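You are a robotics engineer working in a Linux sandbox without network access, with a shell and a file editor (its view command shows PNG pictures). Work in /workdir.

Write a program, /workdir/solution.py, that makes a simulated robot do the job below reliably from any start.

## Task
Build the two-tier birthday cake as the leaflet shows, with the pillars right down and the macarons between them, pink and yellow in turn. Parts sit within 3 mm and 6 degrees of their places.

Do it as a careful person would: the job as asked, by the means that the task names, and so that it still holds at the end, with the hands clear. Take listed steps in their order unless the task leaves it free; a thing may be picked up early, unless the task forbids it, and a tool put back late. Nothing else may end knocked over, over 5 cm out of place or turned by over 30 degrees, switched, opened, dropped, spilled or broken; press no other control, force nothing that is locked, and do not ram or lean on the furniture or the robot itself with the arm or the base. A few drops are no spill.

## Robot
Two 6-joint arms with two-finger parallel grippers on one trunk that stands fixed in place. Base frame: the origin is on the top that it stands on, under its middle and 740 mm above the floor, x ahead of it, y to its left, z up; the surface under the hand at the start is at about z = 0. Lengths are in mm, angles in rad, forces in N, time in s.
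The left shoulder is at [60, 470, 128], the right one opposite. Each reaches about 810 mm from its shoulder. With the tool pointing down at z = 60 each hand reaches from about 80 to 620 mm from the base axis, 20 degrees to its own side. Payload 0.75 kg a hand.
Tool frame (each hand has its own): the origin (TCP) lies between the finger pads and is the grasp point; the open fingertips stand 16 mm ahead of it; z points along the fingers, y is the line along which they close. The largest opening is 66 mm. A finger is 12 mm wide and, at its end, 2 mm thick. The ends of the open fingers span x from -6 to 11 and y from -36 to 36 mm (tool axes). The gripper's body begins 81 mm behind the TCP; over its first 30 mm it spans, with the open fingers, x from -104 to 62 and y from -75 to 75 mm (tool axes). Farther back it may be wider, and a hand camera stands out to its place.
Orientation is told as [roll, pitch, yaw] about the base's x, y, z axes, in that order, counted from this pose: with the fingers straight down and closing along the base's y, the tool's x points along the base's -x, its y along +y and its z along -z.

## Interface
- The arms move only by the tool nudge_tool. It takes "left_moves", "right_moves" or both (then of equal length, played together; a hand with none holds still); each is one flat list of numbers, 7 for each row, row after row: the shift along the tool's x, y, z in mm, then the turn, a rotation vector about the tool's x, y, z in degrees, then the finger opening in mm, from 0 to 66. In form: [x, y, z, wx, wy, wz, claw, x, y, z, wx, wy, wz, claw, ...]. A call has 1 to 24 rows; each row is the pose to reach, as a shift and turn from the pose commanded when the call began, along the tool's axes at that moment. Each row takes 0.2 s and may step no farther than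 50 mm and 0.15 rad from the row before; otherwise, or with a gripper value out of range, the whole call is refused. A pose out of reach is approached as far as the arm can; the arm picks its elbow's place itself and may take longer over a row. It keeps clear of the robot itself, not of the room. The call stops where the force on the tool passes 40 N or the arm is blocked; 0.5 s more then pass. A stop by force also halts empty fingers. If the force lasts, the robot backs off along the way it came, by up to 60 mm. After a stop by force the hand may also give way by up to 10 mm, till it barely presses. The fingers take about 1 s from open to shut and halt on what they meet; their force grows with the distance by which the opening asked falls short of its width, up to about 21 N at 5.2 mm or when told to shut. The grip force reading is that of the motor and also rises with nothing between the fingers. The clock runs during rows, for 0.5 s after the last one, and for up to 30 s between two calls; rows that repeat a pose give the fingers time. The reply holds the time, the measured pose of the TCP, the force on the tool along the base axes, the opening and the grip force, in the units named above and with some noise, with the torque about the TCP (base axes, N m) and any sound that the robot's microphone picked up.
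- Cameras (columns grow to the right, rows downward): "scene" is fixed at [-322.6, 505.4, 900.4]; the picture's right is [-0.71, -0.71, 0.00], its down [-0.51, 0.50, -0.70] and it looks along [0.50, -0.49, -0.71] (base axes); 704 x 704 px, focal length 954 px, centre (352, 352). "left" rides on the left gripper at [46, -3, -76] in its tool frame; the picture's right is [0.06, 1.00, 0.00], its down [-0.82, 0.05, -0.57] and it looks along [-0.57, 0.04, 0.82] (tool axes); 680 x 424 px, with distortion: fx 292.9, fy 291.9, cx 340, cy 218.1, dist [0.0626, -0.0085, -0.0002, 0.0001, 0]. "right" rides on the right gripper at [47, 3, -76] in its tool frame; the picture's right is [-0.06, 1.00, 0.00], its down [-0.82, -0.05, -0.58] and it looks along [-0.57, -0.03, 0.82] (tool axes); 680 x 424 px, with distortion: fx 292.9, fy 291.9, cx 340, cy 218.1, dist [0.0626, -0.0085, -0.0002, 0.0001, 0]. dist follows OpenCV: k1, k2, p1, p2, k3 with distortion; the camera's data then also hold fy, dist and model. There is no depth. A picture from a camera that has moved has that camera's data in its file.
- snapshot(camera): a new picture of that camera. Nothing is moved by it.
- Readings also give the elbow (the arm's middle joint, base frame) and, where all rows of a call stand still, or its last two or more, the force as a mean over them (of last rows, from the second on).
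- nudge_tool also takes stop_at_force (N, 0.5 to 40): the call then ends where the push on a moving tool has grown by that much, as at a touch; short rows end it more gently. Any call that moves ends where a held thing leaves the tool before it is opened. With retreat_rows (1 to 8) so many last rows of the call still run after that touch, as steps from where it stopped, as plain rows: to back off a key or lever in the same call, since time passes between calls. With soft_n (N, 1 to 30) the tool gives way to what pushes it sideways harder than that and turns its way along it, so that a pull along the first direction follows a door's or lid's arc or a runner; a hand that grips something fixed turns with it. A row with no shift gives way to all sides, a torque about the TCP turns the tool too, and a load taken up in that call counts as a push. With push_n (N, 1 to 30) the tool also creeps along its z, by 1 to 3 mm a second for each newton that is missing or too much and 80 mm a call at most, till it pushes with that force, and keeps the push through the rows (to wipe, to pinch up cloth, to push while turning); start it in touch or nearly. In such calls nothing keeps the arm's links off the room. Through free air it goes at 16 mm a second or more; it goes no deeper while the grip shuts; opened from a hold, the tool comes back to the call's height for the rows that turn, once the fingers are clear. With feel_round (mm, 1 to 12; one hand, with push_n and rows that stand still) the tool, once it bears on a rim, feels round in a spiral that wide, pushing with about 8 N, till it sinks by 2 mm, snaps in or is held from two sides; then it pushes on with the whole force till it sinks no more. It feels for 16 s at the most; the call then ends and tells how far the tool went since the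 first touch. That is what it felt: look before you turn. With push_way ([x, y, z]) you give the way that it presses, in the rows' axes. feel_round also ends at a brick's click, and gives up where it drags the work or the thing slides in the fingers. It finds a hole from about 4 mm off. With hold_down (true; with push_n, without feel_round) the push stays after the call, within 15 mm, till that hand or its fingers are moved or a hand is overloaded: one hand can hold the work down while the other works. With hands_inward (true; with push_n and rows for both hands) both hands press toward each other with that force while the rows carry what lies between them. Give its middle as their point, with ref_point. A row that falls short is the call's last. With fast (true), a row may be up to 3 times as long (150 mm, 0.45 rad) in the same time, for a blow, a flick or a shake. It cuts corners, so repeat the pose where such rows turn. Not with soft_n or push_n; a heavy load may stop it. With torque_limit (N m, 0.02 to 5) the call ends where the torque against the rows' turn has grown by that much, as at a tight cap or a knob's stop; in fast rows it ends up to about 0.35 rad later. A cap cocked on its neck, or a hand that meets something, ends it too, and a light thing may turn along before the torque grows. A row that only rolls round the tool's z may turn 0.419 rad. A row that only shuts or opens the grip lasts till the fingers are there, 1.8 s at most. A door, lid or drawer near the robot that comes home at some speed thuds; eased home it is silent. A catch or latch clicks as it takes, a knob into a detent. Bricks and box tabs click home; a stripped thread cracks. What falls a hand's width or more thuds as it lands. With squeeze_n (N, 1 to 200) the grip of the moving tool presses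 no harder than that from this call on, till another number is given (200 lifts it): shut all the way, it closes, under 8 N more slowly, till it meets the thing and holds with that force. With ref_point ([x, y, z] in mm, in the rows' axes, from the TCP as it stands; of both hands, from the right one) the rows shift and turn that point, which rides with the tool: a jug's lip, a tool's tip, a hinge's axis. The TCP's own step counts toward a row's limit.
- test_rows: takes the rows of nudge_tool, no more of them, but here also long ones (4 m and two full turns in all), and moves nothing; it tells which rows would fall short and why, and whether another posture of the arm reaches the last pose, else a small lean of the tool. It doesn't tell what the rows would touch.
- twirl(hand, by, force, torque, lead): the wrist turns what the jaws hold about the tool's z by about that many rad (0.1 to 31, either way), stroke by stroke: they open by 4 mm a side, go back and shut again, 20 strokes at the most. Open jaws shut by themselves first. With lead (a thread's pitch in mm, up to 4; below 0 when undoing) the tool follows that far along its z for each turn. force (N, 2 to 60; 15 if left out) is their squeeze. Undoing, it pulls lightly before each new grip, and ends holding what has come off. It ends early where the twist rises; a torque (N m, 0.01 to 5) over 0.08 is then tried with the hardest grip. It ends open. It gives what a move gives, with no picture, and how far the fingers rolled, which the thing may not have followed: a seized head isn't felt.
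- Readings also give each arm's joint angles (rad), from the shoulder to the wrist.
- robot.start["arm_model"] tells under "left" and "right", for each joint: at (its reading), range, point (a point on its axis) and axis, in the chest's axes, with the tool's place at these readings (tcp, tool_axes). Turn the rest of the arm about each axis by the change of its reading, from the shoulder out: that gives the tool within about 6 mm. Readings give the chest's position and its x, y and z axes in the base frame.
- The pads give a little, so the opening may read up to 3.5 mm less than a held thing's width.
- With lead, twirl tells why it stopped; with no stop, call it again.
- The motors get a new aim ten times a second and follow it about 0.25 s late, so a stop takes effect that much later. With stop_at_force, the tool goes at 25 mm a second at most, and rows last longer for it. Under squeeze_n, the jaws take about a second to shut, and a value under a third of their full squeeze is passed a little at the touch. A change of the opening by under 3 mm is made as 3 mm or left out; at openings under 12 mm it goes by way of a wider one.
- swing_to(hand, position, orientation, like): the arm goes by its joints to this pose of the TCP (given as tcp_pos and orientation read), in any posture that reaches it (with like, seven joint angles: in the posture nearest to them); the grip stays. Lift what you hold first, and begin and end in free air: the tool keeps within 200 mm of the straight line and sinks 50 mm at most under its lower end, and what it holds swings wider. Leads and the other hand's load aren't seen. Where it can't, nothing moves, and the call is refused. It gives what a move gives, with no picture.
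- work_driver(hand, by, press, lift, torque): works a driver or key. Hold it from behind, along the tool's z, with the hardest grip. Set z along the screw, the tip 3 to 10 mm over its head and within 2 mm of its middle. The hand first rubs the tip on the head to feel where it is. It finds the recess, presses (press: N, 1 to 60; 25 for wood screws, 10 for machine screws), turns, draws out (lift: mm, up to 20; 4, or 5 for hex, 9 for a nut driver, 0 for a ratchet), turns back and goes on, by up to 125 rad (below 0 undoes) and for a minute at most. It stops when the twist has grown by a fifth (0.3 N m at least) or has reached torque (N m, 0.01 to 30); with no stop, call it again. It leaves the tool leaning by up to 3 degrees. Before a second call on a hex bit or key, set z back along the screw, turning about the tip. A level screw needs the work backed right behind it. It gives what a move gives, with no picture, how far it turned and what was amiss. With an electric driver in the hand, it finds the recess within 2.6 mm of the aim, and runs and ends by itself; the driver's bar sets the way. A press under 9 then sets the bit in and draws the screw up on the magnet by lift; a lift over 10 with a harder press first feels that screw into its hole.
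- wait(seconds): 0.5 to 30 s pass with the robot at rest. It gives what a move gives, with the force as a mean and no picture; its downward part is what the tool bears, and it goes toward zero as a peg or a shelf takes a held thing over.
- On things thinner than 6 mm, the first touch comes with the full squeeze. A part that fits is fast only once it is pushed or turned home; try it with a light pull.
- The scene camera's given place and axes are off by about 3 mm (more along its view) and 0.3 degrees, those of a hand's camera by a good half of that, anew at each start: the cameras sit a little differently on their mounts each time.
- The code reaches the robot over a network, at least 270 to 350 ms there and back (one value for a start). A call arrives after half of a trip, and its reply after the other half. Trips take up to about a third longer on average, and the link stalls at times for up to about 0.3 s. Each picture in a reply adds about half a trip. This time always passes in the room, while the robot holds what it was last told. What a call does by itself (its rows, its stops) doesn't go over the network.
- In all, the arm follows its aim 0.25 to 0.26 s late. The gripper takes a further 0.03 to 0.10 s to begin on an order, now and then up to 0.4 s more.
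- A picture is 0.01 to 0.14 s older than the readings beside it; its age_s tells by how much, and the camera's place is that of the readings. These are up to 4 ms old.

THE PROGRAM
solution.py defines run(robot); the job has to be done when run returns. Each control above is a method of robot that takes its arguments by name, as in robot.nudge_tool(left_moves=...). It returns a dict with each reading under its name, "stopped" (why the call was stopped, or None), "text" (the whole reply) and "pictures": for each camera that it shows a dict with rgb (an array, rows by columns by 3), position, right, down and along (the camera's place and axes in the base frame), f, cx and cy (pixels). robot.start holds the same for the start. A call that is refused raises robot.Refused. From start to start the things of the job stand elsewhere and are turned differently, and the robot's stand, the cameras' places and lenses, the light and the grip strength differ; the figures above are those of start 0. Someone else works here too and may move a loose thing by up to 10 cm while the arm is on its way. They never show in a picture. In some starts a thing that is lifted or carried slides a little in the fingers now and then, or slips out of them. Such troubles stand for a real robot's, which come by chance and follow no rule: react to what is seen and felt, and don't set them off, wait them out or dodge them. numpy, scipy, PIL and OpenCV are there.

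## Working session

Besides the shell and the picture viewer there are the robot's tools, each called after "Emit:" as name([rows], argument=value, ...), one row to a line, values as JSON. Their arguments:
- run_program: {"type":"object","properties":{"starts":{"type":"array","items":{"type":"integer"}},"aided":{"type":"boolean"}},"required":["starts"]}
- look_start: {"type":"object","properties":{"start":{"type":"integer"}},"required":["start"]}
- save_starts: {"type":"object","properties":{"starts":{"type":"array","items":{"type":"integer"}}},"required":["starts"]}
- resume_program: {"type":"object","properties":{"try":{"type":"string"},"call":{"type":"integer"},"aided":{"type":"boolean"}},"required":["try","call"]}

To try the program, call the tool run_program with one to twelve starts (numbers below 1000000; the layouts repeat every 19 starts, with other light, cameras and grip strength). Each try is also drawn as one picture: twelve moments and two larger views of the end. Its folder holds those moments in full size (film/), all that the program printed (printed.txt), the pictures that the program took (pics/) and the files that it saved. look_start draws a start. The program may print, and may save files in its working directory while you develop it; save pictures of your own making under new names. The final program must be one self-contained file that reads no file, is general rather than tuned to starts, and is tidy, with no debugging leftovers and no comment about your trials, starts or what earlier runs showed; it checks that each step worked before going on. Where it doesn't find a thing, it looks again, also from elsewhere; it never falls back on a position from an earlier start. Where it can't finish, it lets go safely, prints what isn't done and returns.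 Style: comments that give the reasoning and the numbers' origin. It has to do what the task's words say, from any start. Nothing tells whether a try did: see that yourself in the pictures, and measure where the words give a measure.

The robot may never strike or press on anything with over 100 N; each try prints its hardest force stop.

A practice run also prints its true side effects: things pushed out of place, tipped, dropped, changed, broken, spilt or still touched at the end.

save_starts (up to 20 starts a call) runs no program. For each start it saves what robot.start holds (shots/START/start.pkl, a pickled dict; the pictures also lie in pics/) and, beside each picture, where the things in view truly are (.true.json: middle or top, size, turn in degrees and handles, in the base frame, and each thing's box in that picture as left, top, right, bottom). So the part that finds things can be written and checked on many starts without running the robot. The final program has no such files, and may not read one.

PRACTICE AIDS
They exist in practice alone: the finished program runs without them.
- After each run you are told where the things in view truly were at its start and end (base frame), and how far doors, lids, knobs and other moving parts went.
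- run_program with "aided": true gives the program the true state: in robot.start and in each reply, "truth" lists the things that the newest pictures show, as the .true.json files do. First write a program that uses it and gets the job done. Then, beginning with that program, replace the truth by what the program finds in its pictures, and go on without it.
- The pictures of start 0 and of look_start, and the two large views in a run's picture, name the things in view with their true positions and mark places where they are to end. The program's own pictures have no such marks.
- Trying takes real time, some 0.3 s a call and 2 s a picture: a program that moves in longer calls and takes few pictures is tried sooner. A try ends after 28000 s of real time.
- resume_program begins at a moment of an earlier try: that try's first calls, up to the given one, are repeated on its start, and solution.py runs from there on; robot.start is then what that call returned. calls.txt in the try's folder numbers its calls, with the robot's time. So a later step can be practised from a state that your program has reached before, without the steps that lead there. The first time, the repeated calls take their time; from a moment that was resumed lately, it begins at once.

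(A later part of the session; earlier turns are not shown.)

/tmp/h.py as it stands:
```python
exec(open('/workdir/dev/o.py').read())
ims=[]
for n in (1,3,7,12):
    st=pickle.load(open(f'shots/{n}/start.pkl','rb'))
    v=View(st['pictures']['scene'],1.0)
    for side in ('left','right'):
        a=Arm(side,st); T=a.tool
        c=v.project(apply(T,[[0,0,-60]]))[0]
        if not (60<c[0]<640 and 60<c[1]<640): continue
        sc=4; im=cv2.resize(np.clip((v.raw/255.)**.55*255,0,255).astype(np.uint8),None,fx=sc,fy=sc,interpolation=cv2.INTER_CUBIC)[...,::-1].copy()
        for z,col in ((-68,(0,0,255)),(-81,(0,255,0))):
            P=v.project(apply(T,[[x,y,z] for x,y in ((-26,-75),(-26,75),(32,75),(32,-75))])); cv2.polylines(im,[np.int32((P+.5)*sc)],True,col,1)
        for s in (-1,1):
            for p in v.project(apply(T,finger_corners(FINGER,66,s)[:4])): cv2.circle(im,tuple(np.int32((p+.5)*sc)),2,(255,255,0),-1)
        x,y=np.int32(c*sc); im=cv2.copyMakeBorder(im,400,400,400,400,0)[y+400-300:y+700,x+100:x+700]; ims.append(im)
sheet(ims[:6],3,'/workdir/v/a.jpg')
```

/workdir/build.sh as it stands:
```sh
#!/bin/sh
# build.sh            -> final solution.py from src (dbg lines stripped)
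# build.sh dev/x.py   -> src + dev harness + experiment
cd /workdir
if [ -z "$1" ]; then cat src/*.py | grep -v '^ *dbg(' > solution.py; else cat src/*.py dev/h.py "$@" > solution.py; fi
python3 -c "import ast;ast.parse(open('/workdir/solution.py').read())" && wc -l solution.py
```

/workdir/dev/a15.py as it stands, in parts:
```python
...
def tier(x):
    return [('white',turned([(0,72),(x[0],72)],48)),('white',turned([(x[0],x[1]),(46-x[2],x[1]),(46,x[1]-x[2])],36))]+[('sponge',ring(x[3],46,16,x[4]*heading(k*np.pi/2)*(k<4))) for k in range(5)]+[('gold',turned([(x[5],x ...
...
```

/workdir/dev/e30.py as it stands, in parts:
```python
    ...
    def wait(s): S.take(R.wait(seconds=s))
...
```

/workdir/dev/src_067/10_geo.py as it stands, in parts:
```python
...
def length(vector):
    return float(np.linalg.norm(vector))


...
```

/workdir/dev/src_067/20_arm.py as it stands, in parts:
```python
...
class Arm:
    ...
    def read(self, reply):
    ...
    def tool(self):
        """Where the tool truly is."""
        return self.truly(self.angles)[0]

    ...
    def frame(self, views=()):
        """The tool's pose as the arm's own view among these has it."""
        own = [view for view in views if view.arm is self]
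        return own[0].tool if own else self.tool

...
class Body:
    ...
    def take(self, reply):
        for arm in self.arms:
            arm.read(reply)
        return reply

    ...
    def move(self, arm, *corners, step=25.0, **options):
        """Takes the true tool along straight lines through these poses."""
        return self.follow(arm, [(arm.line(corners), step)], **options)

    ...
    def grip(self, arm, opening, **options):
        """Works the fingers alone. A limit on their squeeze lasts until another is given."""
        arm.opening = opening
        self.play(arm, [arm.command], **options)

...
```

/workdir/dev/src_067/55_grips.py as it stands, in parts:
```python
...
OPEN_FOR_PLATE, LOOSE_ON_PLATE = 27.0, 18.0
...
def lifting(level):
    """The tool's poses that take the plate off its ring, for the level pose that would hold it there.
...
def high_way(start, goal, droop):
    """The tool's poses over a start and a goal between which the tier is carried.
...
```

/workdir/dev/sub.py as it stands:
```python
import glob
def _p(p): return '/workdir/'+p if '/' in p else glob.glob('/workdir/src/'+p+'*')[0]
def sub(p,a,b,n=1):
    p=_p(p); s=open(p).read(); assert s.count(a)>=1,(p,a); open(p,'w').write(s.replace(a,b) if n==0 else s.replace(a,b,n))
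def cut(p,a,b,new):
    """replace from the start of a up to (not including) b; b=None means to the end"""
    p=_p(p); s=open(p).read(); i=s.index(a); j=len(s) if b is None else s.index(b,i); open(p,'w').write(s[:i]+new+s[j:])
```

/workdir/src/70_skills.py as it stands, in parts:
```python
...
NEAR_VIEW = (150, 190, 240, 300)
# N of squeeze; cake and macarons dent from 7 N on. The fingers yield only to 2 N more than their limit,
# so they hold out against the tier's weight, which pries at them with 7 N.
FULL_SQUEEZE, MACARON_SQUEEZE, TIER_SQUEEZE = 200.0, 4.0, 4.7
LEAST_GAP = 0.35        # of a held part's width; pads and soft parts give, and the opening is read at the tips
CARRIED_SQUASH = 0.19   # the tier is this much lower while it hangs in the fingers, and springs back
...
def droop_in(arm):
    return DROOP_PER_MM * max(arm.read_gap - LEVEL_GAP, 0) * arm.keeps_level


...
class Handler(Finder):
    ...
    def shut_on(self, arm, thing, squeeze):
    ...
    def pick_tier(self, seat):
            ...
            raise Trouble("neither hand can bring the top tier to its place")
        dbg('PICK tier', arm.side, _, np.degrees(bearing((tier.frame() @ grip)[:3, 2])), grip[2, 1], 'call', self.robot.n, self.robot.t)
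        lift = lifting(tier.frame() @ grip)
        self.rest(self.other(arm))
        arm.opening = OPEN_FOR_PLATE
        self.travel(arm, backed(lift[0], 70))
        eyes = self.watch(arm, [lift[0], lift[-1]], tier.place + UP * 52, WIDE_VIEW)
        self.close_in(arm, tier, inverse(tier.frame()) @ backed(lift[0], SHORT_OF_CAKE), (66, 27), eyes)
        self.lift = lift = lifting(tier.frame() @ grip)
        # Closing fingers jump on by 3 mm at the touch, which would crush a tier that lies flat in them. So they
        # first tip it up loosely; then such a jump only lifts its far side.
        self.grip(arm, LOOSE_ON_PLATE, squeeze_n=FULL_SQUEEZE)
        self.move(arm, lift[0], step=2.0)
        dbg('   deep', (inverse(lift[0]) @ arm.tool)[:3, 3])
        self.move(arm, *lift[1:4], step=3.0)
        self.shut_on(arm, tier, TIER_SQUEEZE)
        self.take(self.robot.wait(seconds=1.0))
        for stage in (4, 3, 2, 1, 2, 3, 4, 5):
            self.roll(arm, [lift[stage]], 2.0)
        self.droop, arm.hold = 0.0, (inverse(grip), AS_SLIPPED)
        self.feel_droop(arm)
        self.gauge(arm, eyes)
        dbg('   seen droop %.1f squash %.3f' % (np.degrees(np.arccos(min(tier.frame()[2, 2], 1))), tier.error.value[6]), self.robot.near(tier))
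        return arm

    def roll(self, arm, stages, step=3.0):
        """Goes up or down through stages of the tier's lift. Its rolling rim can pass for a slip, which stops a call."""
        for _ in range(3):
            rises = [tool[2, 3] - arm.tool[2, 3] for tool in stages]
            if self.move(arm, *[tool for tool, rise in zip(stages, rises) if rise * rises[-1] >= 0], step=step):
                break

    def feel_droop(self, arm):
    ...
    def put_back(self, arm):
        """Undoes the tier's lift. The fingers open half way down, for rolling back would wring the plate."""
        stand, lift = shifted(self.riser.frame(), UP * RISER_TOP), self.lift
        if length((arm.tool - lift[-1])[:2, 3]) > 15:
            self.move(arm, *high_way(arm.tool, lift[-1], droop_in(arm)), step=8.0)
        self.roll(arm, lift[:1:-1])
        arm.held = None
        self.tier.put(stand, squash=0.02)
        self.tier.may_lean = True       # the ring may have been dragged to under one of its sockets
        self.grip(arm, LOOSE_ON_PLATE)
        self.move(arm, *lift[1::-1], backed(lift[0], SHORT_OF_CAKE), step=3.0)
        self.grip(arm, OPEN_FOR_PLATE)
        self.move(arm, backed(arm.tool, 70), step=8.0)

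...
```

```bash
cd /workdir; cat > /tmp/ed.py <<'EOF'
exec(open('/workdir/dev/sub.py').read())
sub('70_','''# N of squeeze; cake and macarons dent from 7 N on. The fingers yield only to 2 N more than their limit,
# so they hold out against the tier's weight, which pries at them with 7 N.
FULL_SQUEEZE, MACARON_SQUEEZE, TIER_SQUEEZE = 200.0, 4.0, 4.7
''','''# N of squeeze. Cake and macarons dent from 7 N on, and the fingers yield only to 2 N more than their limit.
FULL_SQUEEZE, MACARON_SQUEEZE, LIFTING_SQUEEZE, CARRYING_SQUEEZE = 200.0, 4.0, 4.9, 5.6
''')
cut('70_','''        self.lift = lift = lifting(tier.frame() @ grip)
''','''        self.droop, arm.hold = 0.0''','''        self.lift = lifting(tier.frame() @ grip)
        self.lift_tier(arm)
''')
sub('70_','''    def roll(self, arm, stages, step=3.0):
        """Goes up or down through stages of the tier's lift. Its rolling rim can pass for a slip, which stops a call."""
        for _ in range(3):
            rises = [tool[2, 3] - arm.tool[2, 3] for tool in stages]
            if self.move(arm, *[tool for tool, rise in zip(stages, rises) if rise * rises[-1] >= 0], step=step):
                break
''','''    def lift_tier(self, arm):
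        """Takes the tier off its ring, from where the open fingers are around its rim."""
        # Closing fingers jump on by 3 mm at the touch, which would crush a plate that lies flat in them. So they
        # first tip it up loosely; then such a jump only lifts its far side.
        self.grip(arm, LOOSE_ON_PLATE, squeeze_n=FULL_SQUEEZE)
        self.move(arm, self.lift[0], step=2.0)
        self.move(arm, *self.lift[1:4], step=3.0)
        self.shut_on(arm, self.tier, LIFTING_SQUEEZE)
        self.take(self.robot.wait(seconds=1.0))
        # Once they have borne its weight they follow it gently. Rocking it down and up again then works its rim
        # 3 mm deeper into their taper, so that the weight pries less at them.
        self.roll(arm, (4, 3, 2, 1, 2, 3, 4, 5))
        # A limit nearer to what it pries with lets them yield less to a jolt; one over that would crush it.
        self.grip(arm, 0, squeeze_n=float(np.clip(arm.squeeze - 0.7, LIFTING_SQUEEZE, CARRYING_SQUEEZE)))

    def roll(self, arm, stages):
        """Goes through stages of the tier's lift. Its rolling rim can pass for a slip, which stops a call."""
        for stage in stages:
            any(self.move(arm, self.lift[stage], step=2.0) for _ in range(3))
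''')
sub('70_','''        if length((arm.tool - lift[-1])[:2, 3]) > 15:
            self.move(arm, *high_way(arm.tool, lift[-1], droop_in(arm)), step=8.0)
        self.roll(arm, lift[:1:-1])
''','''        if length((arm.tool - lift[-1])[:2, 3]) > 15:
            self.move(arm, *high_way(arm.tool, lift[-1], droop_in(arm)), step=8.0)
        self.roll(arm, (5, 4, 3, 2))
''')
EOF
python3 /tmp/ed.py; sed -n '/def pick_tier/,/# Setting down/p' src/70_skills.py; cat src/80_job.py; cat dev/full.py
```

```text
    def pick_tier(self, seat):
        tier = self.tier
        if tier not in self.things or self.cake not in self.things:
            raise Trouble("a cake is not to be seen")
        room = self.room([tier])
        choices = [(best_carrying(arm, room, tier.frame(), seat), arm) for arm in self.arms]
        (_, grip), arm = max(choices, key=lambda choice: choice[0][0] - 0.005 * length(choice[1].shoulder - tier.place))
        if grip is None:
            raise Trouble("neither hand can bring the top tier to its place")
        dbg('PICK tier', arm.side, _, np.degrees(bearing((tier.frame() @ grip)[:3, 2])), grip[2, 1], 'call', self.robot.n, self.robot.t)
        lift = lifting(tier.frame() @ grip)
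        self.rest(self.other(arm))
        arm.opening = OPEN_FOR_PLATE
        self.travel(arm, backed(lift[0], 70))
        eyes = self.watch(arm, [lift[0], lift[-1]], tier.place + UP * 52, WIDE_VIEW)
        self.close_in(arm, tier, inverse(tier.frame()) @ backed(lift[0], SHORT_OF_CAKE), (66, 27), eyes)
        self.lift = lifting(tier.frame() @ grip)
        self.lift_tier(arm)
        self.droop, arm.hold = 0.0, (inverse(grip), AS_SLIPPED)
        self.feel_droop(arm)
        self.gauge(arm, eyes)
        dbg('   seen droop %.1f squash %.3f' % (np.degrees(np.arccos(min(tier.frame()[2, 2], 1))), tier.error.value[6]), self.robot.near(tier))
        return arm

    def lift_tier(self, arm):
        """Takes the tier off its ring, from where the open fingers are around its rim."""
        # Closing fingers jump on by 3 mm at the touch, which would crush a plate that lies flat in them. So they
        # first tip it up loosely; then such a jump only lifts its far side.
        self.grip(arm, LOOSE_ON_PLATE, squeeze_n=FULL_SQUEEZE)
        self.move(arm, self.lift[0], step=2.0)
        self.move(arm, *self.lift[1:4], step=3.0)
        self.shut_on(arm, self.tier, LIFTING_SQUEEZE)
        self.take(self.robot.wait(seconds=1.0))
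        # Once they have borne its weight they follow it gently. Rocking it down and up again then works its rim
        # 3 mm deeper into their taper, so that the weight pries less at them.
        self.roll(arm, (4, 3, 2, 1, 2, 3, 4, 5))
        # A limit nearer to what it pries with lets them yield less to a jolt; one over that would crush it.
        self.grip(arm, 0, squeeze_n=float(np.clip(arm.squeeze - 0.7, LIFTING_SQUEEZE, CARRYING_SQUEEZE)))

    def roll(self, arm, stages):
        """Goes through stages of the tier's lift. Its rolling rim can pass for a slip, which stops a call."""
        for stage in stages:
            any(self.move(arm, self.lift[stage], step=2.0) for _ in range(3))

    def feel_droop(self, arm):
        """Follows how the tier hangs in the fingers by how far it has pried them apart."""
        dbg('   held droop %.1f gap %.1f gf %.1f' % (np.degrees(droop_in(arm)), arm.read_gap, arm.squeeze))
        if droop_in(arm) > MOST_DROOP or not self.holds(arm, TIER):
            raise Trouble("the top tier is not held well")
        hinge = arm.tool[:3, :3].T @ np.cross(UP, arm.tool[:3, 2])
        arm.hold = (pose(PAD, turn(hinge * (droop_in(arm) - self.droop))) @ pose(-PAD) @ arm.hold[0], AS_SLIPPED)
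        self.droop = droop_in(arm)
        self.tier.put(arm.tool @ arm.hold[0], arm, CARRIED_SQUASH)

    def carry(self, arm, *corners):
        """Moves the tier a short way at a time, so that it is felt in time if it sags."""
        for corner in corners:
            start = arm.tool
            for part in np.linspace(0, 1, int(span(start, corner) / 80) + 2)[1:]:
                if not self.move(arm, between(start, corner, part), step=10.0):
                    raise Trouble(f"the {arm.side} arm was held up on its way")
                self.feel_droop(arm)

    def put_back(self, arm):
        """Undoes the tier's lift. The fingers open half way down, for rolling back would wring the plate."""
        stand, lift = shifted(self.riser.frame(), UP * RISER_TOP), self.lift
        if length((arm.tool - lift[-1])[:2, 3]) > 15:
            self.move(arm, *high_way(arm.tool, lift[-1], droop_in(arm)), step=8.0)
        self.roll(arm, (5, 4, 3, 2))
        arm.held = None
        self.tier.put(stand, squash=0.02)
        self.tier.may_lean = True       # the ring may have been dragged to under one of its sockets
        self.grip(arm, LOOSE_ON_PLATE)
        self.move(arm, *lift[1::-1], backed(lift[0], SHORT_OF_CAKE), step=3.0)
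        self.grip(arm, OPEN_FOR_PLATE)
        self.move(arm, backed(arm.tool, 70), step=8.0)

    # Setting down
# ------------------------------------------------------------------------------------------------
# The job
# ------------------------------------------------------------------------------------------------

SETBACKS = 14
STOPOVER = 5.0        # mm of clearance that it is worth to set a part down twice
# A part may be 3 mm and 6 degrees off. At first only two thirds of that is let pass, since the
# measuring errs too; a part that has been set more than once has to pass with more.
LEEWAYS = (0.66, 0.66, 0.8, 0.9, 1.0)


class Step:
    """One part of the leaflet's steps: what goes where on which cake."""

    def __init__(self, shape, base, place, spin=0.0):
        self.shape, self.base, self.seat = shape, base, pose(place - UP * shape.spike, about_z(spin))
        self.part, self.tries = None, 0

    @property
    def done(self):
        if self.part is None or self.part.holder is not self.base:
            return False
        sideways, rise, angle = mismatch(self.part, self.part.frame(), seat_on(self.base, self.seat))
        leeway = LEEWAYS[min(self.tries, len(LEEWAYS) - 1)]
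        # A part in a hole, or on the pillars, can only be right or far off; a macaron can lie anywhere.
        if self.shape.spike:
            return max(sideways, rise) < 5 and angle < 6 * max(leeway, self.shape is not STAR)
        return sideways < 3 * leeway and rise < 5 and angle < 6


class Builder(Handler):
    def __init__(self, robot):
        super().__init__(robot)
        self.steps, self.step = [], None
        self.setbacks = []       # the step at which each of them came

    def read_leaflet(self):
        """Pillars, macarons, top tier, star, candles. Of like parts the far ones go first, while the way is free."""
        def far_first(places, arm):
            return sorted(places, key=lambda place: -length(apply(self.cake.frame(), place) - arm.shoulder))

        steps = [Step(PILLAR, self.cake, hole) for hole in far_first(PILLAR_HOLES, self.left)]
        for place in far_first(ring(MACARON_RING, CAKE_TOP, 4), self.right):
            steps.append(Step(MACARONS["pink" if abs(place[1]) > 1 else "yellow"], self.cake, place))
        steps.append(Step(TIER, self.cake, UP * (CAKE_TOP - PILLAR.spike + PILLAR.long + TIER.spike)))
        steps.append(Step(STAR, self.tier, STAR_HOLE, np.pi / 2))
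        return steps + [Step(CANDLE, self.tier, CANDLE_HOLES[k]) for k in (0, 3, 1, 2)]

    def next_step(self):
        """The first that is not done. What is under the top tier is out of reach once that is on."""
        if any(arm.held for arm in self.arms):
            return self.step
        steps = [step for step in self.steps if step.base is self.tier or self.tier.holder is not self.cake]
        return next((step for step in steps if not step.done and step.tries <= len(LEEWAYS)), None)

    def stopovers(self, step):
        """Where a part can wait for another grip: the star turned in its hole, other parts in a free seat."""
        if step.shape is STAR:
            return [step.seat @ pose(axes=about_z(spin)) for spin in np.radians([90, 60, 120, 30, 150])]
        return [other.seat for other in self.steps if other.shape is step.shape and other is not step and not other.done]

    def plan(self, step):
        """The part, the arm, the tool's pose and the seat to go to: its own, or a stopover if that is much easier."""
        placed = [other.part for other in self.steps if other.done]
        parts = [thing for thing in self.things if thing.shape is step.shape and thing not in placed]
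        if not parts or step.base not in self.things:
            raise Trouble(f"a {step.shape.name} or its place is not to be seen")
        # A part that is on the cake but not in its place would be in the way.
        parts = [part for part in parts if part.holder is step.base] or parts
        score, choice = self.choose_pick(parts, seat_on(step.base, step.seat))
        found = (score, choice and (*choice, step.seat))
        for seat in self.stopovers(step):
            if found[0] < ENOUGH_GAP - 2 - STOPOVER:
                waiting = Thing(step.shape, seat_on(step.base, seat), step.base)
                onward = self.choose_pick([waiting], seat_on(step.base, step.seat), found[0] + STOPOVER, parts)[0]
                score, choice = self.choose_pick(parts, waiting.frame(), found[0] + STOPOVER) if onward > NONE[0] else NONE
                found = best([found, (min(score, onward) - STOPOVER, choice and (*choice, seat))])
        if found[1] is None:
            raise Trouble(f"neither hand can bring a {step.shape.name} to its place")
        dbg('   choice %.1f' % found[0], 'STOPOVER' * (found[1][3] is not step.seat))
        return found[1]

    def do(self, step):
        arm, seat = next((arm for arm in self.arms if arm.held), None), step.seat
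        if arm is None and step.shape is TIER:
            arm = self.pick_tier(seat_on(step.base, seat))
        elif arm is None:
            thing, arm, tool, seat = self.plan(step)
            dbg('PICK', thing.shape.name, arm.side, gname(inverse(thing.frame()) @ tool), 'call', self.robot.n, self.robot.t)
            self.pick(arm, thing, tool)
        if step.shape is not TIER:
            seats = (seat for seat in [seat, step.seat] + self.stopovers(step)
                     if best_setting(arm, self.room(), step.shape, seat_on(step.base, seat), inverse(arm.held.local)) is not NONE)
            seat = next(seats, None)
        if seat is None:
            self.lay_aside(arm)
            raise Trouble(f"the {step.shape.name} cannot be set down as it is held")
        for other in self.steps:
            other.part = arm.held if other is step else None if other.part is arm.held else other.part
        self.set_down(arm, step.base, seat)
        step.tries += 1
        self.left.shunned, self.right.shunned = [], []

    def inspect(self, base):
        parts = [step.part for step in self.steps if step.base is base]
        top = base.place + UP * (CAKE_TOP + 60 if base is self.cake else TIER_TOP + 100)
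        self.check_seats(self.circle(top, ((-0.8, 0.6), (0.8, 0.6)), (190, 240, 290)), base, [part for part in parts if part])

    def work(self):
        """Does the steps in their order, with a look at all that is done before the top tier and at the end."""
        inspected = False
        while True:
            self.step = step = self.next_step()
            dbg('=== STEP', step and self.steps.index(step), 'call', self.robot.n, 't', self.robot.t, keep(self))
            if not inspected and (step is None or step.shape is TIER and self.tier.holder is None):
                self.inspect(self.tier if step is None else self.cake)
                inspected = True
            elif step is None:
                return
            else:
                self.do(step)
                inspected = False

    def recover(self):
        """After a setback: feels what the hands still hold, and looks at everything anew."""
        self.take(self.robot.wait(seconds=0.5))
        for arm in self.arms:
            if arm.held and arm.read_gap < LEAST_GAP * arm.held.shape.width:
                self.things.remove(arm.held)
                arm.held.put(NOWHERE)
                arm.held = None
        for arm in self.arms:
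            if arm.held and (self.setbacks.count(self.step) > 2 or droop_in(arm) > MOST_DROOP):
                self.lay_aside(arm)
            if not arm.held:
                self.rest(arm)
                arm.opening = WIDE_OPEN
        self.take_stock(self.survey())

    def build(self):
        while len(self.setbacks) < SETBACKS:
            try:
                if self.steps:
                    self.recover()
                else:
                    for arm in self.arms:
                        self.anchor(arm)
                    for arm in self.arms:
                        self.rest(arm)
                    self.get_bearings()
                    self.steps = self.read_leaflet()
                return self.work()
            except (Trouble, self.robot.Refused) as trouble:
                print(f"Setback: {trouble}")
                dbg('!!! SETBACK', trouble, 'call', self.robot.n, 't', self.robot.t)
                self.setbacks.append(self.step)
                for arm in self.arms:
                    arm.shunned.append(arm.tool)

    def leave(self):
        """Lets go of what is still held, takes the hands away and tells what is not done."""
        for arm in self.arms:
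            try:
                if arm.held:
                    self.lay_aside(arm)
                self.rest(arm)
            except (Trouble, self.robot.Refused) as trouble:
                print(f"The {arm.side} hand is not clear: {trouble}")
        undone = [step.shape.name for step in self.steps if not step.done] if self.steps else ["everything"]
        print("Not done: " + ", ".join(undone) if undone else "The cake is built.")


def run(robot):
    builder = Builder(robot)
    builder.build()
    builder.leave()
SETBACKS=4
def run(robot):
    R=Spy(robot); S=Builder(R)
    try: S.build(); S.leave()
    except Exception: dbg(traceback.format_exc()); print(traceback.format_exc()[-500:])
    dbg('END call',R.n,'t',R.t,keep(S))
```

```bash
cd /workdir; cat > /tmp/ed.py <<'EOF'
exec(open('/workdir/dev/sub.py').read())
sub('70_','''            any(self.move(arm, self.lift[stage], step=2.0) for _ in range(3))
''','''            for _ in range(3):
                if self.move(arm, self.lift[stage], step=2.0):
                    break
''')
EOF
python3 /tmp/ed.py; rm -rf dev/src_071; cp -r src dev/src_071; ./build.sh dev/full.py
```

```text
2302 solution.py
```

Emit:
run_program(starts=[107,108,109,110,111,112,113,114,115,116,117,118], aided=true)

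```text
start 107: the program ran to its end; ended at 1002 s after 556 calls; force stops 0; side effects: none; picture: runs/071_start107/film.png
truly, at the start (base frame, mm): large blue cake middle [316.0, -49.0, 35.0], turned -91.0 degrees; white cake pillar middle [148.0, 204.0, 59.0], turned -108.0 degrees; white cake pillar middle [135.0, 161.0, 59.0], turned -108.0 degrees; white cake pillar middle [121.0, 118.0, 59.0], turned -108.0 degrees; white cake pillar middle [107.0, 75.0, 59.0], turned -108.0 degrees; pink macaron middle [190.0, -224.0, 11.0], turned -85.0 degrees; yellow macaron middle [226.0, -297.0, 11.0], turned -102.0 degrees; pink macaron middle [296.0, -384.0, 11.0], turned -87.0 degrees; yellow macaron middle [120.0, -315.0, 11.0], turned -73.0 degrees; small white cake middle [390.0, -312.0, 69.0], turned -89.0 degrees; red candle middle [265.0, 276.0, 45.0], turned -90.0 degrees; red candle middle [265.0, 236.0, 45.0], turned -90.0 degrees; red candle middle [264.0, 156.0, 45.0], turned -90.0 degrees; red candle middle [264.0, 116.0, 45.0], turned -90.0 degrees; gold star topper middle [388.0, 296.0, 6.0], turned 58.0 degrees; steel riser ring middle [390.0, -312.0, 25.0], turned -89.0 degrees
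truly, at the end (base frame, mm): large blue cake middle [316.0, -49.0, 35.0], turned -91.0 degrees; white cake pillar middle [354.0, -89.0, 67.0], turned -60.0 degrees; white cake pillar middle [275.0, -87.0, 67.0], turned -52.0 degrees; white cake pillar middle [277.0, -8.0, 67.0], turned -103.0 degrees; pink macaron middle [315.0, -121.0, 81.0], turned -103.0 degrees; yellow macaron middle [244.0, -48.0, 81.0], turned 76.0 degrees; small white cake middle [316.0, -48.0, 141.0], turned -91.0 degrees; red candle middle [346.0, -49.0, 185.0], turned -45.0 degrees; red candle middle [286.0, -48.0, 185.0], turned 75.0 degrees; red candle middle [316.0, -18.0, 185.0], turned -1.0 degrees; red candle middle [315.0, -79.0, 185.0], turned -30.0 degrees; gold star topper middle [316.0, -49.0, 202.0], turned 91.0 degrees; steel riser ring middle [390.0, -312.0, 25.0], turned -89.0 degrees; candle block middle [264.0, 198.0, 13.0], turned -90.0 degrees; pillar block middle [127.0, 139.0, 18.0], turned -107.0 degrees; side plate middle [590.0, 480.0, 10.0], turned -90.0 degrees
The cake is built.

start 108: the program ran to its end; ended at 1099 s after 590 calls; force stops 0; side effects: none; picture: runs/071_start108/film.png
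truly, at the start (base frame, mm): large blue cake middle [318.0, -31.0, 35.0], turned -88.0 degrees; white cake pillar middle [307.0, 279.0, 59.0], turned -91.0 degrees; white cake pillar middle [306.0, 234.0, 59.0], turned -91.0 degrees; white cake pillar middle [306.0, 189.0, 59.0], turned -91.0 degrees; white cake pillar middle [306.0, 144.0, 59.0], turned -91.0 degrees; pink macaron middle [150.0, -185.0, 11.0], turned 150.0 degrees; yellow macaron middle [265.0, -229.0, 11.0], turned -77.0 degrees; pink macaron middle [181.0, -407.0, 11.0], turned -93.0 degrees; yellow macaron middle [170.0, -331.0, 11.0], turned -119.0 degrees; small white cake middle [381.0, -314.0, 69.0], turned -97.0 degrees; red candle middle [495.0, 287.0, 45.0], turned -107.0 degrees; red candle middle [483.0, 249.0, 45.0], turned -107.0 degrees; red candle middle [459.0, 173.0, 45.0], turned -107.0 degrees; red candle middle [448.0, 134.0, 45.0], turned -107.0 degrees; gold star topper middle [127.0, 231.0, 6.0], turned 136.0 degrees; pillar block middle [306.0, 211.0, 18.0], turned -91.0 degrees
truly, at the end (base frame, mm): large blue cake middle [318.0, -31.0, 35.0], turned -88.0 degrees; white cake pillar middle [280.0, -73.0, 67.0], turned -87.0 degrees; white cake pillar middle [357.0, 9.0, 67.0], turned -57.0 degrees; white cake pillar middle [277.0, 7.0, 67.0], turned -118.0 degrees; pink macaron middle [316.0, 40.0, 81.0], turned 171.0 degrees; yellow macaron middle [390.0, -30.0, 81.0], turned 150.0 degrees; pink macaron middle [320.0, -103.0, 81.0], turned 149.0 degrees; yellow macaron middle [247.0, -34.0, 81.0], turned -43.0 degrees; small white cake middle [319.0, -32.0, 141.0], turned -88.0 degrees; red candle middle [349.0, -30.0, 186.0], turned -103.0 degrees; red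 candle middle [320.0, -61.0, 186.0], turned -13.0 degrees; red candle middle [289.0, -32.0, 186.0], turned -133.0 degrees; red candle middle [317.0, -2.0, 186.0], turned 167.0 degrees; gold star topper middle [319.0, -31.0, 203.0], turned 93.0 degrees; steel riser ring middle [381.0, -314.0, 25.0], turned -97.0 degrees; pillar block middle [305.0, 211.0, 18.0], turned -90.0 degrees
Setback: the pink macaron is not where it was
The cake is built.

start 109: the program ran to its end; ended at 1075 s after 555 calls; force stops 0; side effects: none; picture: runs/071_start109/film.png
truly, at the start (base frame, mm): large blue cake middle [203.0, -37.0, 35.0], turned -95.0 degrees; white cake pillar middle [157.0, 299.0, 59.0], turned -115.0 degrees; white cake pillar middle [138.0, 258.0, 59.0], turned -115.0 degrees; white cake pillar middle [119.0, 217.0, 59.0], turned -115.0 degrees; white cake pillar middle [100.0, 176.0, 59.0], turned -115.0 degrees; pink macaron middle [-1.0, -113.0, 11.0], turned 38.0 degrees; yellow macaron middle [219.0, -240.0, 11.0], turned -93.0 degrees; pink macaron middle [139.0, -298.0, 11.0], turned -95.0 degrees; yellow macaron middle [62.0, -284.0, 11.0], turned 136.0 degrees; small white cake middle [253.0, -330.0, 69.0], turned -114.0 degrees; red candle middle [255.0, 308.0, 45.0], turned -81.0 degrees; red candle middle [261.0, 269.0, 45.0], turned -75.0 degrees; red candle middle [274.0, 189.0, 45.0], turned -81.0 degrees; red candle middle [280.0, 150.0, 45.0], turned -81.0 degrees; gold star topper middle [342.0, 265.0, 6.0], turned -38.0 degrees; cake leaflet middle [479.0, 13.0, 133.0], turned -98.0 degrees
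truly, at the end (base frame, mm): large blue cake middle [203.0, -37.0, 35.0], turned -95.0 degrees; white cake pillar middle [167.0, 6.0, 67.0], turned 40.0 degrees; white cake pillar middle [160.0, -73.0, 67.0], turned 100.0 degrees; white cake pillar middle [239.0, -80.0, 67.0], turned 101.0 degrees; pink macaron middle [210.0, 34.0, 81.0], turned 153.0 degrees; yellow macaron middle [133.0, -31.0, 81.0], turned -38.0 degrees; pink macaron middle [197.0, -107.0, 81.0], turned 52.0 degrees; yellow macaron middle [274.0, -44.0, 81.0], turned 100.0 degrees; small white cake middle [203.0, -37.0, 141.0], turned -95.0 degrees; red candle middle [206.0, -7.0, 186.0], turned 70.0 degrees; red candle middle [233.0, -40.0, 186.0], turned -33.0 degrees; red candle middle [173.0, -35.0, 186.0], turned 145.0 degrees; red candle middle [201.0, -66.0, 186.0], turned -110.0 degrees; gold star topper middle [203.0, -38.0, 204.0], turned 83.0 degrees; steel riser ring middle [253.0, -330.0, 25.0], turned -114.0 degrees; candle block middle [266.0, 229.0, 13.0], turned -81.0 degrees
The cake is built.

start 110: the program ran to its end; ended at 1010 s after 542 calls; force stops 0; side effects: none; picture: runs/071_start110/film.png
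truly, at the start (base frame, mm): large blue cake middle [254.0, -12.0, 35.0], turned -85.0 degrees; white cake pillar middle [174.0, 299.0, 59.0], turned -111.0 degrees; white cake pillar middle [158.0, 257.0, 59.0], turned -111.0 degrees; white cake pillar middle [142.0, 215.0, 59.0], turned -111.0 degrees; white cake pillar middle [126.0, 173.0, 59.0], turned -111.0 degrees; pink macaron middle [279.0, -179.0, 11.0], turned -73.0 degrees; pink macaron middle [345.0, -386.0, 11.0], turned -121.0 degrees; yellow macaron middle [168.0, -233.0, 11.0], turned -90.0 degrees; small white cake middle [384.0, -281.0, 69.0], turned -78.0 degrees; red candle middle [363.0, 306.0, 45.0], turned -64.0 degrees; red candle middle [380.0, 270.0, 45.0], turned -64.0 degrees; red candle middle [415.0, 198.0, 45.0], turned -64.0 degrees; red candle middle [433.0, 162.0, 45.0], turned -64.0 degrees; gold star topper middle [241.0, 416.0, 6.0], turned -135.0 degrees; steel riser ring middle [384.0, -281.0, 25.0], turned -78.0 degrees; candle block middle [398.0, 234.0, 13.0], turned -64.0 degrees
truly, at the end (base frame, mm): large blue cake middle [254.0, -12.0, 35.0], turned -85.0 degrees; white cake pillar middle [297.0, -48.0, 67.0], turned -85.0 degrees; white cake pillar middle [218.0, -55.0, 67.0], turned -82.0 degrees; white cake pillar middle [212.0, 23.0, 67.0], turned -107.0 degrees; pink macaron middle [261.0, -84.0, 81.0], turned -118.0 degrees; yellow macaron middle [184.0, -18.0, 81.0], turned 174.0 degrees; small white cake middle [255.0, -12.0, 141.0], turned -85.0 degrees; red candle middle [253.0, 18.0, 186.0], turned 29.0 degrees; red candle middle [285.0, -10.0, 186.0], turned -40.0 degrees; red candle middle [225.0, -15.0, 186.0], turned -11.0 degrees; red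 candle middle [258.0, -43.0, 186.0], turned -56.0 degrees; gold star topper middle [255.0, -13.0, 204.0], turned 94.0 degrees; steel riser ring middle [384.0, -281.0, 25.0], turned -78.0 degrees; pillar block middle [149.0, 236.0, 18.0], turned -111.0 degrees; candle block middle [398.0, 232.0, 13.0], turned -65.0 degrees
The cake is built.

start 111: the program ran to its end; ended at 1100 s after 583 calls; force stops 0; side effects: none; picture: runs/071_start111/film.png
truly, at the start (base frame, mm): large blue cake middle [239.0, -4.0, 35.0], turned -99.0 degrees; white cake pillar middle [165.0, 316.0, 59.0], turned -63.0 degrees; white cake pillar middle [185.0, 276.0, 59.0], turned -63.0 degrees; white cake pillar middle [206.0, 236.0, 59.0], turned -63.0 degrees; white cake pillar middle [226.0, 196.0, 59.0], turned -63.0 degrees; pink macaron middle [47.0, -162.0, 11.0], turned 37.0 degrees; yellow macaron middle [119.0, -219.0, 11.0], turned -90.0 degrees; pink macaron middle [192.0, -400.0, 11.0], turned -67.0 degrees; yellow macaron middle [183.0, -193.0, 11.0], turned -2.0 degrees; small white cake middle [267.0, -289.0, 69.0], turned -109.0 degrees; red candle middle [300.0, 340.0, 45.0], turned -90.0 degrees; red candle middle [300.0, 300.0, 45.0], turned -90.0 degrees; red candle middle [300.0, 220.0, 45.0], turned -90.0 degrees; red candle middle [300.0, 180.0, 45.0], turned -90.0 degrees; gold star topper middle [367.0, 378.0, 6.0], turned 21.0 degrees; cake leaflet middle [537.0, 33.0, 133.0], turned -82.0 degrees
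truly, at the end (base frame, mm): large blue cake middle [239.0, -4.0, 35.0], turned -99.0 degrees; white cake pillar middle [272.0, -49.0, 67.0], turned -38.0 degrees; white cake pillar middle [194.0, -37.0, 67.0], turned -21.0 degrees; pink macaron middle [250.0, 67.0, 81.0], turned 28.0 degrees; yellow macaron middle [169.0, 5.0, 81.0], turned 126.0 degrees; pink macaron middle [230.0, -75.0, 81.0], turned -105.0 degrees; yellow macaron middle [309.0, -16.0, 81.0], turned 155.0 degrees; small white cake middle [239.0, -4.0, 141.0], turned -99.0 degrees; red candle middle [268.0, -9.0, 186.0], turned -68.0 degrees; red candle middle [234.0, -34.0, 186.0], turned 66.0 degrees; red candle middle [243.0, 25.0, 186.0], turned -38.0 degrees; red candle middle [209.0, 1.0, 186.0], turned 127.0 degrees; gold star topper middle [239.0, -4.0, 203.0], turned 83.0 degrees; steel riser ring middle [267.0, -289.0, 25.0], turned -109.0 degrees; candle block middle [300.0, 260.0, 13.0], turned -90.0 degrees; pillar block middle [195.0, 256.0, 18.0], turned -63.0 degrees
The cake is built.

start 112: the program ran to its end; ended at 1462 s after 797 calls; force stops 0; side effects: tc upper broken; tc candle3 is still touched; picture: runs/071_start112/film.png
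truly, at the start (base frame, mm): large blue cake middle [311.0, 50.0, 35.0], turned -105.0 degrees; white cake pillar middle [239.0, 370.0, 59.0], turned -64.0 degrees; white cake pillar middle [259.0, 329.0, 59.0], turned -64.0 degrees; white cake pillar middle [278.0, 289.0, 59.0], turned -64.0 degrees; white cake pillar middle [298.0, 249.0, 59.0], turned -64.0 degrees; pink macaron middle [314.0, -134.0, 11.0], turned -107.0 degrees; yellow macaron middle [186.0, -135.0, 11.0], turned -93.0 degrees; pink macaron middle [199.0, -305.0, 11.0], turned -104.0 degrees; yellow macaron middle [367.0, -302.0, 11.0], turned -73.0 degrees; small white cake middle [437.0, -202.0, 69.0], turned -103.0 degrees; red candle middle [400.0, 390.0, 45.0], turned -90.0 degrees; red candle middle [400.0, 350.0, 45.0], turned -90.0 degrees; red candle middle [400.0, 270.0, 45.0], turned -90.0 degrees; red candle middle [400.0, 230.0, 45.0], turned -90.0 degrees; gold star topper middle [315.0, 476.0, 6.0], turned 84.0 degrees; candle block middle [400.0, 310.0, 13.0], turned -90.0 degrees
truly, at the end (base frame, mm): large blue cake middle [311.0, 51.0, 35.0], turned -105.0 degrees; white cake pillar middle [339.0, 2.0, 67.0], turned -71.0 degrees; white cake pillar middle [262.0, 23.0, 67.0], turned -26.0 degrees; yellow macaron middle [240.0, 71.0, 81.0], turned -3.0 degrees; pink macaron middle [291.0, -18.0, 81.0], turned -163.0 degrees; yellow macaron middle [379.0, 34.0, 81.0], turned -132.0 degrees; small white cake middle [310.0, 50.0, 140.0], turned -105.0 degrees; red candle middle [400.0, 391.0, 45.0], turned -90.0 degrees; red candle middle [400.0, 351.0, 45.0], turned -90.0 degrees; red candle middle [400.0, 271.0, 45.0], turned -90.0 degrees; red candle middle [340.0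, 45.0, 200.0], turned 149.0 degrees; gold star topper middle [310.0, 40.0, 195.0], turned 86.0 degrees; cake leaflet middle [651.0, 34.0, 133.0], turned -89.0 degrees; steel riser ring middle [438.0, -202.0, 25.0], turned -103.0 degrees; pillar block middle [268.0, 309.0, 18.0], turned -63.0 degrees; candle block middle [400.0, 311.0, 13.0], turned -90.0 degrees
Setback: the candle does not go into its place
Setback: the candle does not go into its place
Setback: the candle does not go into its place
Setback: there is no place to lay the candle aside
The left hand is not clear: there is no place to lay the candle aside
Not done: star, candle, candle, candle, candle

start 113: the program ran to its end; ended at 1173 s after 591 calls; force stops 0; side effects: none; picture: runs/071_start113/film.png
truly, at the start (base frame, mm): large blue cake middle [189.0, -10.0, 35.0], turned -85.0 degrees; white cake pillar middle [229.0, 348.0, 59.0], turned -95.0 degrees; white cake pillar middle [225.0, 304.0, 59.0], turned -95.0 degrees; white cake pillar middle [221.0, 259.0, 59.0], turned -95.0 degrees; white cake pillar middle [217.0, 214.0, 59.0], turned -95.0 degrees; pink macaron middle [140.0, -175.0, 11.0], turned -99.0 degrees; yellow macaron middle [59.0, -191.0, 11.0], turned -79.0 degrees; pink macaron middle [238.0, -381.0, 11.0], turned -60.0 degrees; yellow macaron middle [134.0, -245.0, 11.0], turned -97.0 degrees; small white cake middle [257.0, -250.0, 69.0], turned -93.0 degrees; red candle middle [310.0, 356.0, 45.0], turned -90.0 degrees; red candle middle [310.0, 316.0, 45.0], turned -90.0 degrees; red candle middle [310.0, 236.0, 45.0], turned -90.0 degrees; red candle middle [310.0, 196.0, 45.0], turned -90.0 degrees; gold star topper middle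 [94.0, 310.0, 6.0], turned -118.0 degrees; cake leaflet middle [494.0, 95.0, 133.0], turned -93.0 degrees
truly, at the end (base frame, mm): large blue cake middle [189.0, -10.0, 35.0], turned -85.0 degrees; white cake pillar middle [233.0, -45.0, 67.0], turned -115.0 degrees; white cake pillar middle [154.0, -53.0, 67.0], turned -129.0 degrees; white cake pillar middle [146.0, 26.0, 67.0], turned -39.0 degrees; pink macaron middle [183.0, 61.0, 81.0], turned -140.0 degrees; yellow macaron middle [260.0, -5.0, 81.0], turned 61.0 degrees; pink macaron middle [196.0, -82.0, 81.0], turned -99.0 degrees; yellow macaron middle [118.0, -16.0, 81.0], turned -17.0 degrees; small white cake middle [190.0, -10.0, 141.0], turned -84.0 degrees; red candle middle [187.0, 20.0, 186.0], turned 6.0 degrees; red candle middle [193.0, -41.0, 186.0], turned 170.0 degrees; red candle middle [160.0, -13.0, 186.0], turned 141.0 degrees; red candle middle [219.0, -8.0, 186.0], turned 20.0 degrees; gold star topper middle [190.0, -11.0, 204.0], turned 92.0 degrees; pillar block middle [222.0, 282.0, 18.0], turned -95.0 degrees; steel riser ring middle [257.0, -250.0, 25.0], turned -93.0 degrees
The cake is built.

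start 114: the program ran to its end; ended at 1042 s after 555 calls; force stops 0; side effects: none; picture: runs/071_start114/film.png
truly, at the start (base frame, mm): large blue cake middle [265.0, -46.0, 35.0], turned -90.0 degrees; white cake pillar middle [96.0, 230.0, 59.0], turned -125.0 degrees; white cake pillar middle [70.0, 193.0, 59.0], turned -125.0 degrees; white cake pillar middle [18.0, 119.0, 59.0], turned -125.0 degrees; pink macaron middle [67.0, -107.0, 11.0], turned -16.0 degrees; yellow macaron middle [204.0, -205.0, 11.0], turned -86.0 degrees; pink macaron middle [261.0, -478.0, 11.0], turned -76.0 degrees; yellow macaron middle [214.0, -386.0, 11.0], turned 76.0 degrees; small white cake middle [299.0, -274.0, 69.0], turned -106.0 degrees; red candle middle [327.0, 275.0, 45.0], turned -64.0 degrees; red candle middle [345.0, 239.0, 45.0], turned -64.0 degrees; red candle middle [380.0, 167.0, 45.0], turned -64.0 degrees; red candle middle [398.0, 131.0, 45.0], turned -64.0 degrees; gold star topper middle [211.0, 407.0, 6.0], turned 178.0 degrees; candle block middle [363.0, 203.0, 13.0], turned -64.0 degrees; cake leaflet middle [552.0, -142.0, 133.0], turned -93.0 degrees
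truly, at the end (base frame, mm): large blue cake middle [265.0, -46.0, 35.0], turned -90.0 degrees; white cake pillar middle [305.0, -85.0, 67.0], turned -45.0 degrees; white cake pillar middle [225.0, -86.0, 67.0], turned -60.0 degrees; white cake pillar middle [225.0, -7.0, 67.0], turned -30.0 degrees; pink macaron middle [266.0, -118.0, 81.0], turned -77.0 degrees; yellow macaron middle [193.0, -47.0, 81.0], turned 0.0 degrees; small white cake middle [265.0, -46.0, 141.0], turned -90.0 degrees; red candle middle [264.0, -16.0, 186.0], turned 15.0 degrees; red candle middle [295.0, -45.0, 186.0], turned -30.0 degrees; red candle middle [235.0, -46.0, 186.0], turned 1.0 degrees; red candle middle [265.0, -76.0, 186.0], turned -59.0 degrees; gold star topper middle [265.0, -46.0, 204.0], turned 91.0 degrees; steel riser ring middle [299.0, -274.0, 25.0], turned -106.0 degrees; candle block middle [362.0, 201.0, 13.0], turned -65.0 degrees; pillar block middle [57.0, 175.0, 18.0], turned -125.0 degrees; side plate middle [540.0, 480.0, 10.0], turned -90.0 degrees
The cake is built.

start 115: the program ran to its end; ended at 1014 s after 533 calls; force stops 0; side effects: none; picture: runs/071_start115/film.png
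truly, at the start (base frame, mm): large blue cake middle [299.0, 59.0, 35.0], turned -92.0 degrees; white cake pillar middle [221.0, 380.0, 59.0], turned -100.0 degrees; white cake pillar middle [213.0, 336.0, 59.0], turned -100.0 degrees; white cake pillar middle [205.0, 291.0, 59.0], turned -100.0 degrees; white cake pillar middle [197.0, 247.0, 59.0], turned -100.0 degrees; pink macaron middle [351.0, -106.0, 11.0], turned -82.0 degrees; yellow macaron middle [178.0, -178.0, 11.0], turned -75.0 degrees; pink macaron middle [144.0, -273.0, 11.0], turned -129.0 degrees; yellow macaron middle [207.0, -266.0, 11.0], turned -84.0 degrees; small white cake middle [356.0, -193.0, 69.0], turned -102.0 degrees; red candle middle [337.0, 411.0, 45.0], turned -69.0 degrees; red candle middle [352.0, 373.0, 45.0], turned -69.0 degrees; red candle middle [380.0, 298.0, 45.0], turned -69.0 degrees; red candle middle [394.0, 261.0, 45.0], turned -69.0 degrees; gold star topper middle [440.0, 256.0, 6.0], turned -166.0 degrees; steel riser ring middle [356.0, -193.0, 25.0], turned -102.0 degrees
truly, at the end (base frame, mm): large blue cake middle [299.0, 59.0, 35.0], turned -92.0 degrees; white cake pillar middle [337.0, 18.0, 67.0], turned -123.0 degrees; white cake pillar middle [258.0, 21.0, 67.0], turned -62.0 degrees; white cake pillar middle [261.0, 100.0, 67.0], turned -107.0 degrees; pink macaron middle [295.0, -13.0, 81.0], turned 90.0 degrees; yellow macaron middle [229.0, 62.0, 81.0], turned 168.0 degrees; small white cake middle [299.0, 59.0, 141.0], turned -92.0 degrees; red candle middle [300.0, 89.0, 186.0], turned 58.0 degrees; red candle middle [298.0, 29.0, 186.0], turned -89.0 degrees; red candle middle [269.0, 59.0, 186.0], turned 88.0 degrees; red candle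 middle [329.0, 58.0, 186.0], turned -32.0 degrees; gold star topper middle [299.0, 59.0, 204.0], turned 90.0 degrees; pillar block middle [206.0, 314.0, 18.0], turned -100.0 degrees; candle block middle [365.0, 335.0, 13.0], turned -70.0 degrees; steel riser ring middle [356.0, -193.0, 25.0], turned -102.0 degrees
The cake is built.

start 116: the program ran to its end; ended at 988 s after 557 calls; force stops 0; side effects: none; picture: runs/071_start116/film.png
truly, at the start (base frame, mm): large blue cake middle [292.0, -92.0, 35.0], turned 86.0 degrees; white cake pillar middle [302.0, 218.0, 59.0], turned -84.0 degrees; white cake pillar middle [307.0, 174.0, 59.0], turned -84.0 degrees; white cake pillar middle [312.0, 129.0, 59.0], turned -84.0 degrees; white cake pillar middle [317.0, 84.0, 59.0], turned -84.0 degrees; pink macaron middle [260.0, -258.0, 11.0], turned -117.0 degrees; yellow macaron middle [357.0, -297.0, 11.0], turned -61.0 degrees; pink macaron middle [197.0, -382.0, 11.0], turned -125.0 degrees; yellow macaron middle [281.0, -448.0, 11.0], turned -112.0 degrees; small white cake middle [380.0, -386.0, 69.0], turned -110.0 degrees; red candle middle [398.0, 249.0, 45.0], turned -86.0 degrees; red candle middle [401.0, 209.0, 45.0], turned -86.0 degrees; red candle middle [406.0, 129.0, 45.0], turned -86.0 degrees; red candle middle [409.0, 89.0, 45.0], turned -86.0 degrees; gold star topper middle [491.0, -70.0, 6.0], turned 39.0 degrees; pillar block middle [309.0, 151.0, 18.0], turned -84.0 degrees
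truly, at the end (base frame, mm): large blue cake middle [292.0, -92.0, 35.0], turned 86.0 degrees; white cake pillar middle [329.0, -134.0, 67.0], turned -20.0 degrees; white cake pillar middle [250.0, -128.0, 67.0], turned -80.0 degrees; yellow macaron middle [221.0, -86.0, 81.0], turned 8.0 degrees; pink macaron middle [288.0, -163.0, 81.0], turned 81.0 degrees; yellow macaron middle [362.0, -96.0, 81.0], turned 139.0 degrees; small white cake middle [292.0, -91.0, 141.0], turned -94.0 degrees; red candle middle [321.0, -94.0, 186.0], turned -79.0 degrees; red candle middle [293.0, -61.0, 186.0], turned -21.0 degrees; red candle middle [261.0, -89.0, 186.0], turned -34.0 degrees; red candle middle [289.0, -121.0, 186.0], turned -19.0 degrees; gold star topper middle [291.0, -91.0, 204.0], turned 86.0 degrees; steel riser ring middle [380.0, -386.0, 25.0], turned -110.0 degrees; pillar block middle [307.0, 151.0, 18.0], turned -83.0 degrees; candle block middle [403.0, 169.0, 13.0], turned -85.0 degrees
The cake is built.

start 117: the program ran to its end; ended at 1030 s after 556 calls; force stops 0; side effects: none; picture: runs/071_start117/film.png
truly, at the start (base frame, mm): large blue cake middle [328.0, 19.0, 35.0], turned -87.0 degrees; white cake pillar middle [191.0, 356.0, 59.0], turned -99.0 degrees; white cake pillar middle [184.0, 312.0, 59.0], turned -99.0 degrees; white cake pillar middle [176.0, 267.0, 59.0], turned -99.0 degrees; white cake pillar middle [169.0, 223.0, 59.0], turned -99.0 degrees; pink macaron middle [94.0, -97.0, 11.0], turned -152.0 degrees; yellow macaron middle [136.0, -255.0, 11.0], turned -123.0 degrees; pink macaron middle [268.0, -364.0, 11.0], turned -86.0 degrees; yellow macaron middle [210.0, -200.0,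 11.0], turned -115.0 degrees; small white cake middle [315.0, -212.0, 69.0], turned -92.0 degrees; red candle middle [290.0, 344.0, 45.0], turned -90.0 degrees; red candle middle [291.0, 304.0, 45.0], turned -90.0 degrees; red candle middle [291.0, 224.0, 45.0], turned -90.0 degrees; red candle middle [291.0, 184.0, 45.0], turned -90.0 degrees; gold star topper middle [433.0, 282.0, 6.0], turned -87.0 degrees; steel riser ring middle [315.0, -212.0, 25.0], turned -92.0 degrees
truly, at the end (base frame, mm): large blue cake middle [328.0, 19.0, 35.0], turned -87.0 degrees; white cake pillar middle [370.0, -19.0, 67.0], turned -87.0 degrees; white cake pillar middle [290.0, -23.0, 67.0], turned -57.0 degrees; white cake pillar middle [286.0, 56.0, 67.0], turned -28.0 degrees; yellow macaron middle [256.0, 17.0, 81.0], turned -104.0 degrees; pink macaron middle [331.0, -53.0, 81.0], turned -114.0 degrees; yellow macaron middle [401.0, 24.0, 81.0], turned -51.0 degrees; small white cake middle [328.0, 19.0, 141.0], turned -87.0 degrees; red candle middle [358.0, 20.0, 186.0], turned -57.0 degrees; red candle middle [326.0, 48.0, 186.0], turned 3.0 degrees; red candle middle [298.0, 17.0, 186.0], turned 138.0 degrees; red candle middle [329.0, -11.0, 186.0], turned -26.0 degrees; gold star topper middle [328.0, 18.0, 204.0], turned 95.0 degrees; pillar block middle [180.0, 290.0, 18.0], turned -99.0 degrees; candle block middle [290.0, 263.0, 13.0], turned -90.0 degrees; steel riser ring middle [315.0, -212.0, 25.0], turned -92.0 degrees
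The cake is built.

start 118: the program ran to its end; ended at 987 s after 543 calls; force stops 0; side effects: none; picture: runs/071_start118/film.png
truly, at the start (base frame, mm): large blue cake middle [368.0, 6.0, 35.0], turned -96.0 degrees; white cake pillar middle [318.0, 321.0, 59.0], turned -85.0 degrees; white cake pillar middle [321.0, 276.0, 59.0], turned -85.0 degrees; white cake pillar middle [325.0, 232.0, 59.0], turned -85.0 degrees; white cake pillar middle [329.0, 187.0, 59.0], turned -85.0 degrees; pink macaron middle [137.0, -96.0, 11.0], turned -107.0 degrees; yellow macaron middle [203.0, -185.0, 11.0], turned -83.0 degrees; pink macaron middle [381.0, -388.0, 11.0], turned 115.0 degrees; yellow macaron middle [270.0, -257.0, 11.0], turned -82.0 degrees; small white cake middle [370.0, -271.0, 69.0], turned -71.0 degrees; red candle middle [422.0, 332.0, 45.0], turned -82.0 degrees; red candle middle [428.0, 293.0, 45.0], turned -82.0 degrees; red candle middle [439.0, 214.0, 45.0], turned -82.0 degrees; red candle middle [445.0, 174.0, 45.0], turned -82.0 degrees; gold star topper middle [304.0, 435.0, 6.0], turned -116.0 degrees; pillar block middle [323.0, 254.0, 18.0], turned -85.0 degrees
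truly, at the end (base frame, mm): large blue cake middle [368.0, 6.0, 35.0], turned -96.0 degrees; white cake pillar middle [332.0, 49.0, 67.0], turned -153.0 degrees; pink macaron middle [374.0, 79.0, 81.0], turned -129.0 degrees; yellow macaron middle [439.0, -1.0, 81.0], turned -149.0 degrees; pink macaron middle [360.0, -66.0, 81.0], turned 34.0 degrees; yellow macaron middle [297.0, 12.0, 81.0], turned -73.0 degrees; small white cake middle [368.0, 6.0, 141.0], turned -95.0 degrees; red candle middle [397.0, 4.0, 186.0], turned -80.0 degrees; red candle middle [365.0, -23.0, 186.0], turned -21.0 degrees; red candle middle [370.0, 37.0, 186.0], turned -21.0 degrees; red candle middle [338.0, 9.0, 186.0], turned -125.0 degrees; gold star topper middle [368.0, 7.0, 203.0], turned 86.0 degrees; steel riser ring middle [369.0, -271.0, 25.0], turned -71.0 degrees; pillar block middle [324.0, 254.0, 18.0], turned -85.0 degrees; candle block middle [433.0, 254.0, 13.0], turned -81.0 degrees
The cake is built.
```

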